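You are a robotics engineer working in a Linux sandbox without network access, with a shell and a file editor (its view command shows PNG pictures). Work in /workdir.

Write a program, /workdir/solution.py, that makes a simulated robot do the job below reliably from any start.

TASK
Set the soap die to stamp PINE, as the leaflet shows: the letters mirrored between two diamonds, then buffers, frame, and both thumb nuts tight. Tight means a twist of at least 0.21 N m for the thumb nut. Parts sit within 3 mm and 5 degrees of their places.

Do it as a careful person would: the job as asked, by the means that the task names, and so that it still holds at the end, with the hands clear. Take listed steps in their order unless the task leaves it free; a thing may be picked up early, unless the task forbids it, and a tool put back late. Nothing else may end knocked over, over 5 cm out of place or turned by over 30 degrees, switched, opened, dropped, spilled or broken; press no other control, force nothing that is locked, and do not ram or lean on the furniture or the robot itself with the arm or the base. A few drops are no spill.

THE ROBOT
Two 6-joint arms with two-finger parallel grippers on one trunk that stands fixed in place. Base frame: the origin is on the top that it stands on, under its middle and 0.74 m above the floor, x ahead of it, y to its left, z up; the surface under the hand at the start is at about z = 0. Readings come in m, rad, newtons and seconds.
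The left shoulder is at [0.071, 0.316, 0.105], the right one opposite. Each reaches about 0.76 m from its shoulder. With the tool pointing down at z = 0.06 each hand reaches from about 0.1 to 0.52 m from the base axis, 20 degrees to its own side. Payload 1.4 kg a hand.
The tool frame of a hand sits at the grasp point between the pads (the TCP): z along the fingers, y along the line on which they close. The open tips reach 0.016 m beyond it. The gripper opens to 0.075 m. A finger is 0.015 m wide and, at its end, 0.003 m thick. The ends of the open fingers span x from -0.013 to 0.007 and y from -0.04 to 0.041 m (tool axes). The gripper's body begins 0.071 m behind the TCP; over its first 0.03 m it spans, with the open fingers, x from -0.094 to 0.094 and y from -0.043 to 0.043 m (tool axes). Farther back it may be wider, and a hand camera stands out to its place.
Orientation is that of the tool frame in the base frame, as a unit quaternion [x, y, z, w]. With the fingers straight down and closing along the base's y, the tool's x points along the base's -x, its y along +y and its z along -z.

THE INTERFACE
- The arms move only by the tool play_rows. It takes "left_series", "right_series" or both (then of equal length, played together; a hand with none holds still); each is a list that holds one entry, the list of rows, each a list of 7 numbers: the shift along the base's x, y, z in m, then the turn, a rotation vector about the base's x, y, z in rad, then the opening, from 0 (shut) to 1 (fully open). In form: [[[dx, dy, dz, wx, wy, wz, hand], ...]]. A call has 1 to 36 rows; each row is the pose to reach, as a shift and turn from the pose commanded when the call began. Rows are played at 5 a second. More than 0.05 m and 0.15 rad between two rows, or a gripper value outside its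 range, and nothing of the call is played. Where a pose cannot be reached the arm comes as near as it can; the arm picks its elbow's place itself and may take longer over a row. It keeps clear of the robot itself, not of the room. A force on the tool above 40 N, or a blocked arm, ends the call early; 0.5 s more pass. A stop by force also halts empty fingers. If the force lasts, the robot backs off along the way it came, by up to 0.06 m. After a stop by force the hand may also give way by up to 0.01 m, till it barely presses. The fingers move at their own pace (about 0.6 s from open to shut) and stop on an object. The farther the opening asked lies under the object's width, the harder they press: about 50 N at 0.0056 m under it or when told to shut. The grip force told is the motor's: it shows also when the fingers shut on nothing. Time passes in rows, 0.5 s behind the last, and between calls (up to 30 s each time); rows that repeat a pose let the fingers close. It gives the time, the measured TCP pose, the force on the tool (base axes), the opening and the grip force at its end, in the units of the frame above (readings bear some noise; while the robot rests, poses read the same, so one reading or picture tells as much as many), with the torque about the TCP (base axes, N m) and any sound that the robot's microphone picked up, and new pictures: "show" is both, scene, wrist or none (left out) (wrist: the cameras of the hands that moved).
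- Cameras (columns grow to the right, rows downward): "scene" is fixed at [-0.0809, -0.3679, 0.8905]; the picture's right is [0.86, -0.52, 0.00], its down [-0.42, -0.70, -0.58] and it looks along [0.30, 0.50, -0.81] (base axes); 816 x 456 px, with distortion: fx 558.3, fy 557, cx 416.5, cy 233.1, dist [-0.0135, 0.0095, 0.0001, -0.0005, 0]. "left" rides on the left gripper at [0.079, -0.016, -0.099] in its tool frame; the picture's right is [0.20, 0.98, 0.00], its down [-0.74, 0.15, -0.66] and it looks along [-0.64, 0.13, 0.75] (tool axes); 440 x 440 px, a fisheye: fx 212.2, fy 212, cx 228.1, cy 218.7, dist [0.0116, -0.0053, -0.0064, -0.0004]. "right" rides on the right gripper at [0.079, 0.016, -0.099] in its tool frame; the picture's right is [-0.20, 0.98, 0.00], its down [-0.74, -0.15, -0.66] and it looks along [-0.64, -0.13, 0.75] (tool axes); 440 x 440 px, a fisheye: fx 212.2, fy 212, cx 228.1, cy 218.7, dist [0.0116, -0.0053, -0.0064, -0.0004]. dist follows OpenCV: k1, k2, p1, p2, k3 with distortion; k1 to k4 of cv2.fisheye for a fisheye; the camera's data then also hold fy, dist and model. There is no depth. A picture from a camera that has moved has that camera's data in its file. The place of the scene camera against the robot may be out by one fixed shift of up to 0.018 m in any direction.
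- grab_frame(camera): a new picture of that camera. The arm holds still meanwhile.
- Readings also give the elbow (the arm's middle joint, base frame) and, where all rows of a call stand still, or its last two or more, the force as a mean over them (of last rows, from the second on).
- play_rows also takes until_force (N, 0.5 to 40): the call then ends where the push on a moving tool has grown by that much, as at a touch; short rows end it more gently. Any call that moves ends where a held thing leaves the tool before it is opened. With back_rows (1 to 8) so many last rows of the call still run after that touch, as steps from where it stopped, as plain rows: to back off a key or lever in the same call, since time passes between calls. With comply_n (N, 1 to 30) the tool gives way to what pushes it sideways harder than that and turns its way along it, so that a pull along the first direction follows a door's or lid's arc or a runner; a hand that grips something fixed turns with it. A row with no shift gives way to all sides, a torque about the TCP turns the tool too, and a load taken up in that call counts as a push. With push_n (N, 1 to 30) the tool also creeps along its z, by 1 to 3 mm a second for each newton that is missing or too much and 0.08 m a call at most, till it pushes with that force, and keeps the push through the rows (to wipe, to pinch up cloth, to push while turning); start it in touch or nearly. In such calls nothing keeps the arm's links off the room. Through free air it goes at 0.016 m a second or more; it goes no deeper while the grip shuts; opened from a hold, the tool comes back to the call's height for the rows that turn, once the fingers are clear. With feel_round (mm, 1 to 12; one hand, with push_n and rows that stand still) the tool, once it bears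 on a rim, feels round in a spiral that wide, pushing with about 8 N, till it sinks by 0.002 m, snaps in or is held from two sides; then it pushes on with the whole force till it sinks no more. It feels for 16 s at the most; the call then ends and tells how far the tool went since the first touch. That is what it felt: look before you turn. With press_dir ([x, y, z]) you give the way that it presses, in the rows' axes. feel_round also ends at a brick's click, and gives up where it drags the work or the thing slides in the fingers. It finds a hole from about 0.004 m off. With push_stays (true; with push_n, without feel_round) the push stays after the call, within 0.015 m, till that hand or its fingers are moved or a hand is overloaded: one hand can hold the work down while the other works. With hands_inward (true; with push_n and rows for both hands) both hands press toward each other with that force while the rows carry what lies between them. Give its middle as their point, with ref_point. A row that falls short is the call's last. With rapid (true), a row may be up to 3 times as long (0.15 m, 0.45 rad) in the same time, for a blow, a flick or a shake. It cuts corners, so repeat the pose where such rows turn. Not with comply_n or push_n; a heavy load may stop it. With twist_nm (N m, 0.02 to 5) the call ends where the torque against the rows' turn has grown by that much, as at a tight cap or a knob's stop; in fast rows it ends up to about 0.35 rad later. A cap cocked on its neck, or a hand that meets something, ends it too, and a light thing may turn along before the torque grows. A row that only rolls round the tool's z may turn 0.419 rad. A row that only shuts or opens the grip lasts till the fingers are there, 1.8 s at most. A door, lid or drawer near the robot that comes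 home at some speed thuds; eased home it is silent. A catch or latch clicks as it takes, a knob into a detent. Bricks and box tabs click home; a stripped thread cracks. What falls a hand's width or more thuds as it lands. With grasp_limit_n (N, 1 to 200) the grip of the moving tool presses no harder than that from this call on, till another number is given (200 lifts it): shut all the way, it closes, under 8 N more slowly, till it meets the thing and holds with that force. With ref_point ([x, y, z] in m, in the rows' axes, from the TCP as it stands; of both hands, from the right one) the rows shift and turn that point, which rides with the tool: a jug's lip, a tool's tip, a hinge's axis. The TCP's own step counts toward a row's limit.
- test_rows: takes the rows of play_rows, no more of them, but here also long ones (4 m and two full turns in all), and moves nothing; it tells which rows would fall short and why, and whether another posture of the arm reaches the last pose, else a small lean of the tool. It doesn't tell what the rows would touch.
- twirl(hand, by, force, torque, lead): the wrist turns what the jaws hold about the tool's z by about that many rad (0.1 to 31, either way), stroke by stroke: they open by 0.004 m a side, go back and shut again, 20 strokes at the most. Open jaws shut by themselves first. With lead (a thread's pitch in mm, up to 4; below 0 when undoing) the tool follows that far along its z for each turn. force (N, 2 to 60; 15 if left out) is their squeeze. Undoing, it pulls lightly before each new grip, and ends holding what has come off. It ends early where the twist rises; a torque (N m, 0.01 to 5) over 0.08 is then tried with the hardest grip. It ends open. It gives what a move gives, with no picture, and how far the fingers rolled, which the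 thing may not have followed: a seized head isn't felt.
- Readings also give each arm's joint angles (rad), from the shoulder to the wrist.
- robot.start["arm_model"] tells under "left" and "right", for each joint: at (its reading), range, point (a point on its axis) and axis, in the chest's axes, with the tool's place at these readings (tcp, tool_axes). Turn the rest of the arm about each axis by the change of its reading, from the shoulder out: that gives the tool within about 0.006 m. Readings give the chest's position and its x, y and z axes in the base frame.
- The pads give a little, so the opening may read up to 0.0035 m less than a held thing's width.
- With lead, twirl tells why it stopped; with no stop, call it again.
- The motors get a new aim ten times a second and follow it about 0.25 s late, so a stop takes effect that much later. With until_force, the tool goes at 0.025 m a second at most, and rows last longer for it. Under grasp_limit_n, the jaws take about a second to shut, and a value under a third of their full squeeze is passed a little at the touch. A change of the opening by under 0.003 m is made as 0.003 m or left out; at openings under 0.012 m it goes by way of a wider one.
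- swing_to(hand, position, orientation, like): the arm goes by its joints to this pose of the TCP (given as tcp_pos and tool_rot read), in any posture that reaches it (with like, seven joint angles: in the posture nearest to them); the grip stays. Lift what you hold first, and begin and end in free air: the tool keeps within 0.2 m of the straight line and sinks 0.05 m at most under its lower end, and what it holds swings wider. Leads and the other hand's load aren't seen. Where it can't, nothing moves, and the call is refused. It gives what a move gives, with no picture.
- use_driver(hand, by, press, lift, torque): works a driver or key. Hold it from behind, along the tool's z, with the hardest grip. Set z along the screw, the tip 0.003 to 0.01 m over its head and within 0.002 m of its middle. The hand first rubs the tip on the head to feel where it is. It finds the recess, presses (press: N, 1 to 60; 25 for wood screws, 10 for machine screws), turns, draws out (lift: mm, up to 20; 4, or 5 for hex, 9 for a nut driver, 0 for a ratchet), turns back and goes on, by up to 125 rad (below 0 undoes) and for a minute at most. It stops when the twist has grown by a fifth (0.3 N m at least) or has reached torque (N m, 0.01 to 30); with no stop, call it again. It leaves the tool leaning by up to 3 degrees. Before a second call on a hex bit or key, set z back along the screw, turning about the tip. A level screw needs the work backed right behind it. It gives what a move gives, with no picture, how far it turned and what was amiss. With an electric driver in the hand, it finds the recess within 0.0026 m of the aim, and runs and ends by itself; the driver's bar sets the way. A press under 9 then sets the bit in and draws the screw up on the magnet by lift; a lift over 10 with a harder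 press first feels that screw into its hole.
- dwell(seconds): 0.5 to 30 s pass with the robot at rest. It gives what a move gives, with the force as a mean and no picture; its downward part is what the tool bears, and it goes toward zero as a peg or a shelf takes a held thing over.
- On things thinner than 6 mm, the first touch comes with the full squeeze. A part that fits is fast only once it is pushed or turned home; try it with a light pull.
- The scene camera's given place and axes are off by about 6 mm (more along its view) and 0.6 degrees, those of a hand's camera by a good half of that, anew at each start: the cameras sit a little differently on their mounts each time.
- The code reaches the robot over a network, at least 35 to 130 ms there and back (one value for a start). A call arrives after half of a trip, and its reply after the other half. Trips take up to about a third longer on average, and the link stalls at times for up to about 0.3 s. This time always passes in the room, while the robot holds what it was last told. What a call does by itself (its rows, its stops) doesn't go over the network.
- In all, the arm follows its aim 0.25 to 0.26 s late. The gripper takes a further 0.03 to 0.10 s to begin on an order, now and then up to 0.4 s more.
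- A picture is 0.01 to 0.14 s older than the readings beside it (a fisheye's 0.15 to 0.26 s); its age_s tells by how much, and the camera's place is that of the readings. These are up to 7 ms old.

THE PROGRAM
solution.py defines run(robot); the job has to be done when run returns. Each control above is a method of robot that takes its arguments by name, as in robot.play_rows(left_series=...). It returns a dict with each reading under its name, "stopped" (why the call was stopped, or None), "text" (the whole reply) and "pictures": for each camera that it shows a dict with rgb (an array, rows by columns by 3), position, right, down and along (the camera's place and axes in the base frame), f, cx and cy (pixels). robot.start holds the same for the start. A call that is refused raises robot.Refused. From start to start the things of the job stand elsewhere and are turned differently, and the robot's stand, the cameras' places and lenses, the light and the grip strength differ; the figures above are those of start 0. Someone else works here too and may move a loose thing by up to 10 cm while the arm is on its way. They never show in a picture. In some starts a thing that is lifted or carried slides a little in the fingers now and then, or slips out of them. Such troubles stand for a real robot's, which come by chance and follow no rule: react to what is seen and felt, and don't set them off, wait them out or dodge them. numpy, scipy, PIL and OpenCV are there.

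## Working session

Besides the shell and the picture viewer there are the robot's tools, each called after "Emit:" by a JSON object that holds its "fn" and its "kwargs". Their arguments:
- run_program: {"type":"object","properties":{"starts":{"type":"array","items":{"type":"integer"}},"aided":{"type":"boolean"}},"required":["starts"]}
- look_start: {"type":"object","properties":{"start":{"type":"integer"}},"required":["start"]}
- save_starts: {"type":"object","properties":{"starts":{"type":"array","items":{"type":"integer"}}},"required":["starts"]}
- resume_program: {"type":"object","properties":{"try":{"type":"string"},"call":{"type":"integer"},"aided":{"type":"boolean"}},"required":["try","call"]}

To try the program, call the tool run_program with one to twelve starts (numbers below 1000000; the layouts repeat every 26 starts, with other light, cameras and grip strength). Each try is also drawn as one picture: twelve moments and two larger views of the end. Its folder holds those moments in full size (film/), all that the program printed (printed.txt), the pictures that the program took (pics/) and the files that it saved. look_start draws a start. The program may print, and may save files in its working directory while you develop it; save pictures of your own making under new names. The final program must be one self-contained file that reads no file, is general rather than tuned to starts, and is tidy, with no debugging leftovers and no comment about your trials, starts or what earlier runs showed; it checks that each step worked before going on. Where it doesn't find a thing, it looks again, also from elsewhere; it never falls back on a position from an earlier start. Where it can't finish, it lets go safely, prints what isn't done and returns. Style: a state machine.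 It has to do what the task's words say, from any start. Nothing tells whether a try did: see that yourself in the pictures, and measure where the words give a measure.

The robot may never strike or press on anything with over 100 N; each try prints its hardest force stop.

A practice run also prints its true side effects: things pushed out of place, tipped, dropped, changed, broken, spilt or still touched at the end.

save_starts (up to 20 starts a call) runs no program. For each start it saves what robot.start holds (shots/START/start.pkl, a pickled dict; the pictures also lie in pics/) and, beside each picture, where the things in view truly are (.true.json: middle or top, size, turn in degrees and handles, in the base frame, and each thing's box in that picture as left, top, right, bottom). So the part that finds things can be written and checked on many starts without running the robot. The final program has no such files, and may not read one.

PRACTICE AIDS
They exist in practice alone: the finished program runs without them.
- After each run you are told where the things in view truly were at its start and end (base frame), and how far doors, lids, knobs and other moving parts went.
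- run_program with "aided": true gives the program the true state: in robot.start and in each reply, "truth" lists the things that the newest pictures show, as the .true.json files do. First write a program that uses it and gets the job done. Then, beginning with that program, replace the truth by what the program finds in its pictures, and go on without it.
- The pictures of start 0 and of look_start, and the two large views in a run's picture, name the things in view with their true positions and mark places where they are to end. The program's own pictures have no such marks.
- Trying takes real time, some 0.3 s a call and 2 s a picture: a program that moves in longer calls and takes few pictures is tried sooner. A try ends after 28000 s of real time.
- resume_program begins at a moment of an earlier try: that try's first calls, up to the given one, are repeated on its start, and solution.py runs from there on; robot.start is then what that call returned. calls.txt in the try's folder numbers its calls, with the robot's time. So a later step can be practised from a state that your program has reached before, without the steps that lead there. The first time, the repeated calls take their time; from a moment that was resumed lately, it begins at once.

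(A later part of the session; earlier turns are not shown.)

```bash
cd /workdir && ls && wc -l src/*.py
```

```text
__pycache__
build.py
dev0.py
edge0.py
edit.py
exp
glyph0.py
kin.py
lib.py
mk.sh
pics
pics.py
py
replay.py
replay2.py
rp.py
runs
sheet.py
shots
solution.py
src
start0
tmp
vis0.py
    89 src/10_geometry.py
   149 src/20_arm.py
    91 src/30_view.py
   149 src/40_shapes.py
    79 src/45_fit.py
    93 src/50_calibration.py
   219 src/60_finding.py
   213 src/70_motion.py
   271 src/75_grasps.py
   177 src/80_scene.py
    90 src/85_hands.py
   570 src/90_job.py
  2190 total
```

```bash
cd /workdir && grep DROP runs/026_start*/log.txt | cut -c1-220; tail -20 runs/026_start30/log.txt | cut -c1-200
```

```text
runs/026_start27/log.txt:DROP P [140,-503,88] [69,-529,11] 90 -24.0 [86,88,90,92,94]
runs/026_start27/log.txt:DROP I [324,-179,85] [357,-191,15] 90 130.0 [112,114,116,118,120]
runs/026_start27/log.txt:DROP N [160,-522,85] [159,-521,84] 15 98.0 [136,138,140,142,144]
runs/026_start27/log.txt:DROP E [185,-527,90] [246,7,19] 0 -106.0 [160,163,165,167,169]
runs/026_start27/log.txt:DROP diamond [211,-294,87] [295,-61,19] 0 -98.0 [191,193,195,197,199]
runs/026_start27/log.txt:DROP diamond [223,-253,86] [295,-61,19] 0 -98.0 [215,217,219,221,223]
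runs/026_start27/log.txt:DROP L [190,72,79] [257,62,19] 0 -100.0 [240,242,244,246,248]
runs/026_start27/log.txt:DROP buffer [182,-525,88] [24,-554,14] 0 -64.0 [307,309,311,313,315]
runs/026_start27/log.txt:DROP thumb_nut [200,-482,88] [48,-604,16] 0 -64.0 [335,337,339,341,343]
runs/026_start27/log.txt:DROP thumb_nut [182,-484,86] [48,-604,16] 0 -64.0 [363,365,367,369,371]
runs/026_start30/log.txt:DROP P [161,99,85] [148,62,11] 90 91.0 [85,87,89,91,93]
runs/026_start30/log.txt:DROP I [223,99,86] [222,12,14] 0 57.0 [109,111,113,115,117]
runs/026_start30/log.txt:DROP N [224,96,86] [248,121,11] 90 93.0 [133,135,137,139,141]
runs/026_start35/log.txt:DROP P [222,118,84] [229,107,11] 90 88.0 [86,88,90,92,94]
runs/026_start35/log.txt:DROP I [422,301,85] [502,160,14] 0 173.0 [111,113,115,117,119]
runs/026_start35/log.txt:DROP N [402,321,85] [494,405,11] 90 111.0 [135,137,139,141,143]
runs/026_start35/log.txt:DROP E [222,16,86] [242,-76,11] 90 -164.0 [160,163,165,167,169]
runs/026_start35/log.txt:DROP diamond [329,35,86] [378,-109,11] 90 17.0 [186,189,191,193,195]
runs/026_start35/log.txt:DROP diamond [324,126,85] [353,157,31] 90 3.0 [212,214,216,218,220]
runs/026_start35/log.txt:DROP L [362,492,80] [376,502,19] 0 -92.0 [239,241,243,245,247]
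runs/026_start35/log.txt:DROP T [320,500,87] [325,490,19] 0 -30.0 [263,265,267,269,271]
runs/026_start35/log.txt:DROP H [315,456,84] [309,457,19] 0 -133.0 [288,290,292,294,296]
runs/026_start35/log.txt:DROP buffer [221,18,84] [117,18,73] 0 -55.0 [341,344,347,349,351]
runs/026_start35/log.txt:DROP thumb_nut [204,34,86] [178,-89,16] 0 -15.0 [373,376,378,380,382]
runs/026_start35/log.txt:DROP thumb_nut [244,-440,87] [213,-128,17] 9 -160.0 [402,404,406,408,410]
runs/026_start44/log.txt:DROP P [160,-98,86] [298,36,15] 90 132.0 [88,91,93,95,97]
runs/026_start44/log.txt:DROP I [281,402,86] [207,466,11] 90 -154.0 [114,116,118,120,122]
runs/026_start44/log.txt:DROP N [346,401,86] [307,288,14] 0 154.0 [138,140,142,144,146]
runs/026_start44/log.txt:DROP E [343,439,84] [-312,486,-725] 90 -113.0 [162,164,166,168,170]
runs/026_start44/log.txt:DROP diamond [302,-223,80] [172,-241,14] 0 126.0 [190,192,194,196,198]
runs/026_start44/log.txt:DROP diamond [334,-110,85] [345,-151,31] 90 38.0 [216,218,220,222,224]
runs/026_start44/log.txt:DROP L [480,214,84] [473,223,23] 13 22.0 [241,243,245,247,249]
runs/026_start44/log.txt:DROP T [430,120,81] [472,143,20] 90 106.0 [278,280,282,284,286]
runs/026_start44/log.txt:DROP H [425,118,83] [445,112,19] 0 -168.0 [331,333,335,337,339]
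runs/026_start44/log.txt:DROP buffer [202,-138,85] [192,-143,6] 180 135.0 [360,362,364,366,368]
runs/026_start44/log.txt:DROP thumb_nut [220,1,86] [269,115,16] 137 -113.0 [389,391,393,395,397]
runs/026_start44/log.txt:DROP thumb_nut [405,-319,86] [405,-319,86] 28 -145.0 [418,420,422,424,426]
runs/026_start50/log.txt:DROP P [221,58,85] [194,-93,11] 90 -20.0 [84,87,89,91,93]
runs/026_start50/log.txt:DROP I [402,319,83] [401,363,15] 155 153.0 [110,112,114,116,118]
runs/026_start50/log.txt:DROP N [223,94,87] [166,-51,15] 90 158.0 [134,137,139,141,143]
runs/026_start50/log.txt:DROP E [162,116,86] [246,45,15] 90 -33.0 [161,163,165,167,169]
runs/026_start50/log.txt:DROP diamond [337,161,86] [313,198,31] 91 104.0 [185,187,189,191,193]
runs/026_start50/log.txt:DROP diamond [326,65,84] [405,154,15] 90 -145.0 [209,211,213,215,217]
runs/026_start50/log.txt:DROP L [217,466,87] [221,470,19] 0 5.0 [233,235,237,239,241]
runs/026_start50/log.txt:DROP T [291,457,84] [316,461,20] 90 100.0 [257,259,261,263,265]
runs/026_start50/log.txt:DROP H [347,407,83] [355,410,20] 90 -110.0 [300,302,304,306,308]
runs/026_start50/log.txt:DROP buffer [160,98,86] [156,150,10] 90 -46.0 [332,334,336,338,340]
runs/026_start50/log.txt:DROP thumb_nut [161,55,88] [185,4,15] 90 162.0 [365,368,371,373,375]
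runs/026_start50/log.txt:DROP thumb_nut [363,-441,86] [495,-510,8] 180 78.0 [396,398,400,402,404]
124 211s N in pock reach -1.1 -0.2 0.2 0.1 0.1 0.2 0.86/120 moved 1.0 0.0 0.1 0.1 -0.0 0.9
127 215s N in pock grasp held -1.5 0.0 -0.0 0.0 0.0 0.0 0.83/120 open 0.0215 F 59.9
DROP N [224,96,86] [248,121,11] 90 93.0 [133,135,137,139,141]
143 246s E in pock plan left final cost 2.0 lean -0 x 0 [244,465,19]->[321,189,26] j6 -44 22
148 254s E in pock reach 0.1 -1.0 0.8 -0.0 -0.0 -0.1 0.79/121 moved 1.5 -0.7 -0.0 -0.0 -0.0 -0.1
151 258s E in pock grasp held 0.4 0.0 0.5 0.0 0.0 0.0 0.79/121 open 0.0215 F 60.2
Traceback (most recent call last):
  File "solution.py", line 2236, in drive
    rec.tag=state.__name__; nxt=job.advance(state) if hasattr(job,'advance') else state(); job.after(state.__name__,nxt and nxt.__name__); state=nxt
                                ~~~~~~~~~~~^^^^^^^
  File "solution.py", line 1702, in advance
    return state()
  File "solution.py", line 2284, in carry
    spot=free[rng.integers(len(free))] if k in(0,1,2,3,9,10,11) else sc.die.place+np.r_[rng.normal(0,(.012,.04)),0] if k in(4,5) else sc.marks[TRAY].place+np.r_[rng.normal(0,.04,2),0]
              ~~~~~~~~~~~~^^^^^^^^^^^
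  File "numpy/random/_generator.pyx", line 677, in numpy.random._generator.Generator.integers
  File "numpy/random/_bounded_integers.pyx", line 1334, in numpy.random._bounded_integers._rand_int64
ValueError: high <= 0

real 217 s, cpu 8 s pics 55
```

```bash
cd /workdir && cat src/10_geometry.py src/20_arm.py src/30_view.py
```

```text
import contextlib
import itertools
from dataclasses import dataclass

import cv2
import numpy as np
from scipy.spatial.transform import Rotation

DEG = np.pi / 180
MM = 1e-3
X, Y, Z = np.eye(3)


# ---------------------------------------------------------------- geometry

def unit(v):
    return v / (np.linalg.norm(v, axis=-1, keepdims=True) + 1e-12)


def rot(vector):
    return Rotation.from_rotvec(vector).as_matrix()


def pose(rotation=np.eye(3), place=(0, 0, 0)):
    """A 4x4 pose, or a stack of them."""
    rotation = np.asarray(rotation)
    T = np.zeros(rotation.shape[:-2] + (4, 4))
    T[..., :3, :3], T[..., :3, 3], T[..., 3, 3] = rotation, place, 1
    return T


def flat(x=0.0, y=0.0, z=0.0, yaw=0.0):
    return pose(rot(Z * yaw), (x, y, z))


def inv(T):
    back = np.swapaxes(T[..., :3, :3], -1, -2)
    return pose(back, -(back @ T[..., :3, 3:])[..., 0])


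def apply(T, points):
    return np.asarray(points) @ T[:3, :3].T + T[:3, 3]


def heading(T):
    return np.arctan2(T[1, 0], T[0, 0])


def wrap(angle, period=2 * np.pi):
    return (angle + period / 2) % period - period / 2


def lean(T):
    return np.arccos(np.clip(T[..., 2, 2], -1, 1))


def moved(T, step):
    """T shifted by step[:3] and turned about its own origin by step[3:], in base axes."""
    step = np.asarray(step, float)
    return pose(rot(step[..., 3:]) @ T[..., :3, :3], T[..., :3, 3] + step[..., :3])


def shifted(T, shift):
    return pose(T[..., :3, :3], T[..., :3, 3] + shift)


def step_to(A, B):
    """The step for which moved(A, step) is B."""
    turn = Rotation.from_matrix(B[..., :3, :3] @ np.swapaxes(A[..., :3, :3], -1, -2)).as_rotvec()
    return np.concatenate([B[..., :3, 3] - A[..., :3, 3], turn], -1)


def upright(T, z):
    """T laid level at the height z, with its heading kept."""
    return flat(T[0, 3], T[1, 3], z, heading(T))


def spread(shift_mm, turn_deg, axes=np.eye(3)):
    """The covariance of a step, from its standard deviations along and about the given axes."""
    deviations = np.r_[np.broadcast_to(shift_mm, 3) * MM, np.broadcast_to(turn_deg, 3) * DEG]
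    both = np.kron(np.eye(2), axes)
    return both @ np.diag(deviations ** 2) @ both.T


def lever(offset):
    """The matrix that carries a small step over to a point at this offset."""
    M = np.eye(6)
    M[:3, 3:] = np.cross(np.eye(3), offset).T
    return M


# ---------------------------------------------------------------- the arms

SIDES = ('left', 'right')
JOINTS = [0, 1, 3, 4, 5, 6]
FULL_OPENING = 0.075
FRICTION_LAG = np.array([0.25, 0.7, 0.6, 0.45, 0.35, 0.3]) * DEG
JOINT_MARGIN = np.array([5, 5, 3, 2, 5, 3]) * DEG
LEAST_ELBOW_BEND, EASY_ELBOW_BEND = 28 * DEG, 39 * DEG

# How an arm truly stands against its readings: the usual size and the spread of each error.
OFFSET, SAG, PLAY, STAND, MOUNT = (slice(first, first + 6) for first in range(0, 30, 6))
ERROR_UNITS = np.r_[[DEG] * 18, ([MM] * 3 + [DEG] * 3) * 2]
ERROR_MEAN = ERROR_UNITS * np.ravel([(0, 0.4, 0.8, 0.5, 0, 0),
                                     (0, 0.06, -0.13, 0.76, 0.85, 0),
                                     (0.06, 0.01, 0, 0.01, 0.04, 0.03),
                                     (0, 0, 0, -0.05, -1.3, 0),
                                     (0, 0, 0, 0, 0, 0)])
ERROR_SPREAD = ERROR_UNITS * np.ravel([(0.6, 0.8, 0.6, 2.7, 2, 3.5),
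                                       (0.01, 0.035, 0.08, 0.22, 0.6, 0.01),
                                       (0.05, 0.02, 0.02, 0.02, 0.04, 0.04),
                                       (0.6, 0.6, 0.6, 0.2, 0.35, 0.01),
                                       (3, 3, 6, 0.4, 0.4, 0.4)])
HOME = np.array([0, 25, 75, 81, 90, 0]) * DEG


def camera_pose(picture):
    axes = np.array([picture['right'], picture['down'], picture['along']]).T
    return pose(Rotation.from_matrix(axes).as_matrix(), picture['position'])


class Arm:
    """The kinematics of one arm, its learnt errors, and what it was last told and read."""

    def __init__(self, start, side):
        model, chest = start['arm_model'][side], np.array(start['chest position'])
        self.side = side
        self.zero = np.array(model['at'])[JOINTS]
        self.limits = np.array(model['range'])[JOINTS].T
        self.points = np.array(model['point'])[JOINTS] + chest
        self.axes = unit(np.array(model['axis'])[JOINTS])
        self.skews = np.array([np.cross(np.eye(3), axis) for axis in self.axes])
        self.tool0 = pose(Rotation.from_matrix(np.array(model['tool_axes']).T).as_matrix(), model['tcp'] + chest)
        self.foot = self.points[0]
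        self.home, self.home_load = self.chain(HOME)[0][:3, 3], self.load(HOME)
        self.errors = ERROR_MEAN.copy()
        self.read(start)
        self.command, self.grip = self.q.copy(), FULL_OPENING
        self.given_mount = inv(self.chain(self.q)[0]) @ camera_pose(start['pictures'][side])
        self.white, self.barred, self.droop = None, [], np.zeros(6)

    def chain(self, q):
        """The tool's pose as read, and each joint's axis and point, for one or many postures."""
        turn = (q - self.zero)[..., None, None]
        R = np.eye(3) + np.sin(turn) * self.skews + (1 - np.cos(turn)) * (self.skews @ self.skews)
        links = pose(R, self.points - (R @ self.points[..., None])[..., 0])
        for i in range(1, 6):
            links[..., i, :, :] = links[..., i - 1, :, :] @ links[..., i, :, :]
        axes = (links[..., :3, :3] @ self.axes[..., None])[..., 0]
        points = (links[..., :3, :3] @ self.points[..., None])[..., 0] + links[..., :3, 3]
        return links[..., 5, :, :] @ self.tool0, axes, points

    def jacobian(self, q):
        T, axes, points = self.chain(q)
        return T, np.swapaxes(np.concatenate([np.cross(axes, T[..., None, :3, 3] - points), axes], -1), -1, -2)

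    def load(self, q):
        """The torque that the arm's own weight puts on each joint."""
        T, axes, p = self.chain(q)
        p = np.moveaxis(p, -2, 0)
        masses = ((1.4, (p[1] + p[2]) / 2, 1), (1.0, (p[2] + p[3]) / 2, 2), (0.45, p[4], 3),
                  (0.75, 0.6 * p[5] + 0.4 * T[..., :3, 3], 5))
        moments = sum(np.cross(centre - p, -9.81 * mass * Z).T * (np.arange(6) <= last)
                      for mass, centre, last in masses)
        return (np.moveaxis(moments.T, 0, -2) * axes).sum(-1)

    def stand(self, errors):
        """How the whole arm is displaced: such that the TCP of its home posture is nearly where it reads."""
        R, bent = rot(errors[STAND][3:]), self.chain(HOME + errors[OFFSET] + errors[SAG] * self.home_load)[0]
        return pose(R, self.home + errors[STAND][:3] - R @ bent[:3, 3])

    def tool_at(self, q, play=0.0, errors=None, load=None):
        """Where the tool truly is when the joints read q."""
        e = self.errors if errors is None else errors
        load = self.load(q) if load is None else load
        return self.stand(e) @ self.chain(q + e[OFFSET] + e[SAG] * load + e[PLAY] * play)[0]

    def mount(self, errors=None):
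        return self.given_mount @ moved(np.eye(4), (self.errors if errors is None else errors)[MOUNT])

    @property
    def play(self):
        return np.tanh((self.q - self.command) / 0.004)

    @property
    def tool(self):
        return self.tool_at(self.q, self.play)

    def solve(self, T, elbow_bend=LEAST_ELBOW_BEND):
        """The joint readings that put the tool at T (one pose or many), and whether it is in reach."""
        goal = inv(self.stand(self.errors)) @ T
        q = np.zeros(T.shape[:-2] + (6,)) + [0, 0.3, 1.5, 1.2, np.pi / 2, 0]
        azimuth = self.azimuth(goal[..., :3, 3])
        q[..., 0] = azimuth * self.axes[0, 2]
        q[..., 5] = wrap(np.arctan2(-goal[..., 0, 1], goal[..., 1, 1]) - azimuth)
        for _ in range(25):
            now, J = self.jacobian(q)
            miss = step_to(now, goal)
            Jt = np.swapaxes(J, -1, -2)
            change = np.linalg.solve(Jt @ J + 2e-5 * np.eye(6), Jt @ miss[..., None])[..., 0]
            q = q + change / np.maximum(1, np.abs(change).max(-1, keepdims=True) / 0.4)
            if np.abs(miss).max() < 1e-5:
                break
        q[..., 5] = wrap(q[..., 5])
        true = q
        for _ in range(3):
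            q = true - self.errors[OFFSET] - self.errors[SAG] * self.load(q)
        inside = (q > self.limits[0] + JOINT_MARGIN) & (q < self.limits[1] - JOINT_MARGIN)
        return q, inside.all(-1) & (q[..., 2] > elbow_bend) & (np.abs(miss).max(-1) < 3e-4)

    def learn_droop(self, q):
        """Takes in how far the joints came to rest from a posture that they were sent to through free air."""
        self.droop = np.clip(self.droop + 0.3 * np.clip(self.q - q, -FRICTION_LAG, FRICTION_LAG), -FRICTION_LAG, FRICTION_LAG)

    def azimuth(self, place):
        return np.arctan2(place[..., 1] - self.foot[1], place[..., 0] - self.foot[0])

    def radius(self, place):
        return np.hypot(place[..., 1] - self.foot[1], place[..., 0] - self.foot[0])

    def read(self, reply):
        """Takes the joint angles from a reply and sharpens them with the finer reading of the TCP."""
        q = np.array(reply[f'{self.side}_joint angles'])[JOINTS]
        T, J = self.jacobian(q)
        told = pose(Rotation.from_quat(reply[f'{self.side}_tool_rot']).as_matrix(), reply[f'{self.side}_tcp_pos'])
        self.q = q + J.T @ np.linalg.solve(J @ J.T + np.diag([0.002] * 3 + [0.5] * 3), step_to(T, told))
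        self.opening = reply[f'{self.side}_opening']

    def read_picture(self, picture):
        """Takes the joint angles from the camera's place that comes with a picture."""
        for _ in range(3):
            T, J = self.jacobian(self.q)
            self.q = self.q + np.linalg.solve(J, step_to(T, camera_pose(picture) @ inv(self.given_mount)))


def hand_down(place, yaw):
    """The tool pointing down at a place, closing across the direction yaw."""
    return pose(rot(Z * yaw) @ np.diag([-1.0, 1, -1]), place)


# ---------------------------------------------------------------- pictures

FINGER_SECTIONS = ((0.0165, -0.005, 0.007, 0.003), (-0.012, -0.020, 0.012, 0.008),
                   (-0.056, -0.040, 0.018, 0.024), (-0.075, -0.040, 0.018, 0.024))
FINGER_TIPS = np.array([[0.0043, -0.039, 0.0153], [0.0043, 0.039, 0.0153]])
TABLE_COLOUR = np.array([220.0, 208.0, 168.0])


class View:
    """One picture of a hand camera, with the arm's state when it was taken."""

    def __init__(self, arm, picture):
        arm.read_picture(picture)
        self.arm, self.raw = arm, picture['rgb']
        self.focal = np.array([picture['f'], picture['fy']])
        self.centre = np.array([picture['cx'], picture['cy']])
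        self.distortion = np.array(picture['dist'])
        self.q, self.play, self.opening = arm.q.copy(), arm.play, arm.opening
        self.load = arm.load(self.q)
        self._colour = self._clear = None
        self.update()

    def update(self):
        self.tool = self.arm.tool_at(self.q, self.play, load=self.load)
        self.camera = self.tool @ self.arm.mount()
        self.eye = self.camera[:3, 3]

    def _bend(self, angle):
        return 1 + np.polyval(np.r_[self.distortion[::-1], 0], angle ** 2)

    def project_local(self, points):
        radius = np.hypot(points[..., 0], points[..., 1]) + 1e-12
        angle = np.arctan2(radius, points[..., 2])
        return points[..., :2] * (angle * self._bend(angle) / radius)[..., None] * self.focal + self.centre

    def project(self, points):
        return self.project_local(apply(inv(self.camera), points))

    def rays_local(self, pixels):
        plane = (np.asarray(pixels, float) - self.centre) / self.focal
        radius = np.linalg.norm(plane, axis=-1, keepdims=True) + 1e-12
        angle = radius
        for _ in range(6):
            angle = radius / self._bend(angle)
        return np.concatenate([plane * np.sin(angle) / radius, np.cos(angle)], -1)

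    def ground(self, pixels, z):
        """Where the rays of these pixels meet the level z."""
        rays = self.rays_local(pixels) @ self.camera[:3, :3].T
        return self.eye + rays * (z - self.eye[2]) / np.minimum(rays[..., 2:], -1e-3)

    @property
    def colour(self):
        """The picture with the camera's colour cast taken out, so that the table has its usual colour."""
        if self._colour is None:
            self._colour = (self.raw * (TABLE_COLOUR / self.arm.white)).astype(np.float32)
        return self._colour

    @property
    def clear(self):
        """Which pixels lie inside the lens's circle and beside the hand."""
        if self._clear is None:
            rows, columns = np.indices(self.raw.shape[:2])
            rays = self.rays_local(np.dstack([columns, rows])[::4, ::4])
            in_tool = rays @ self.arm.mount()[:3, :3].T
            free = (rays[..., 2] > np.cos(62 * DEG)) & (np.arctan2(-in_tool[..., 0], in_tool[..., 2]) < 60 * DEG)
            mask = cv2.resize(free.astype(np.uint8), rows.shape[::-1], interpolation=cv2.INTER_NEAREST)
            for side in (-1, 1):
                rings = [[(x, side * (self.opening / 2 + y), z) for x in (x0, x1) for y in (0, thick)]
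                         for z, x0, x1, thick in FINGER_SECTIONS]
                for a, b in zip(rings, rings[1:]):
                    corners = self.project_local(apply(inv(self.arm.mount()), np.array(a + b)))
                    cv2.fillConvexPoly(mask, cv2.convexHull(np.round(corners).astype(np.int32)), 0)
            self._clear = cv2.erode(mask, np.ones((5, 5), np.uint8), borderValue=0)
        return self._clear

    def sample(self, image, pixels, how=cv2.INTER_LINEAR):
        grid = pixels.astype(np.float32).reshape(-1, pixels.shape[-2], 2)
        return cv2.remap(image, grid, None, how).reshape(pixels.shape[:-1] + image.shape[2:])

    def sees(self, points, blockers=()):
        """Which of these points are in the picture, hidden neither by the hand nor by a blocking body."""
        seen = self.sample(self.clear, self.project(points), cv2.INTER_NEAREST) > 0
        for body in blockers:
            seen &= ~body.hides(self.eye, points)
        return seen

    def forget_pixels(self):
        self._colour = self._clear = None
```

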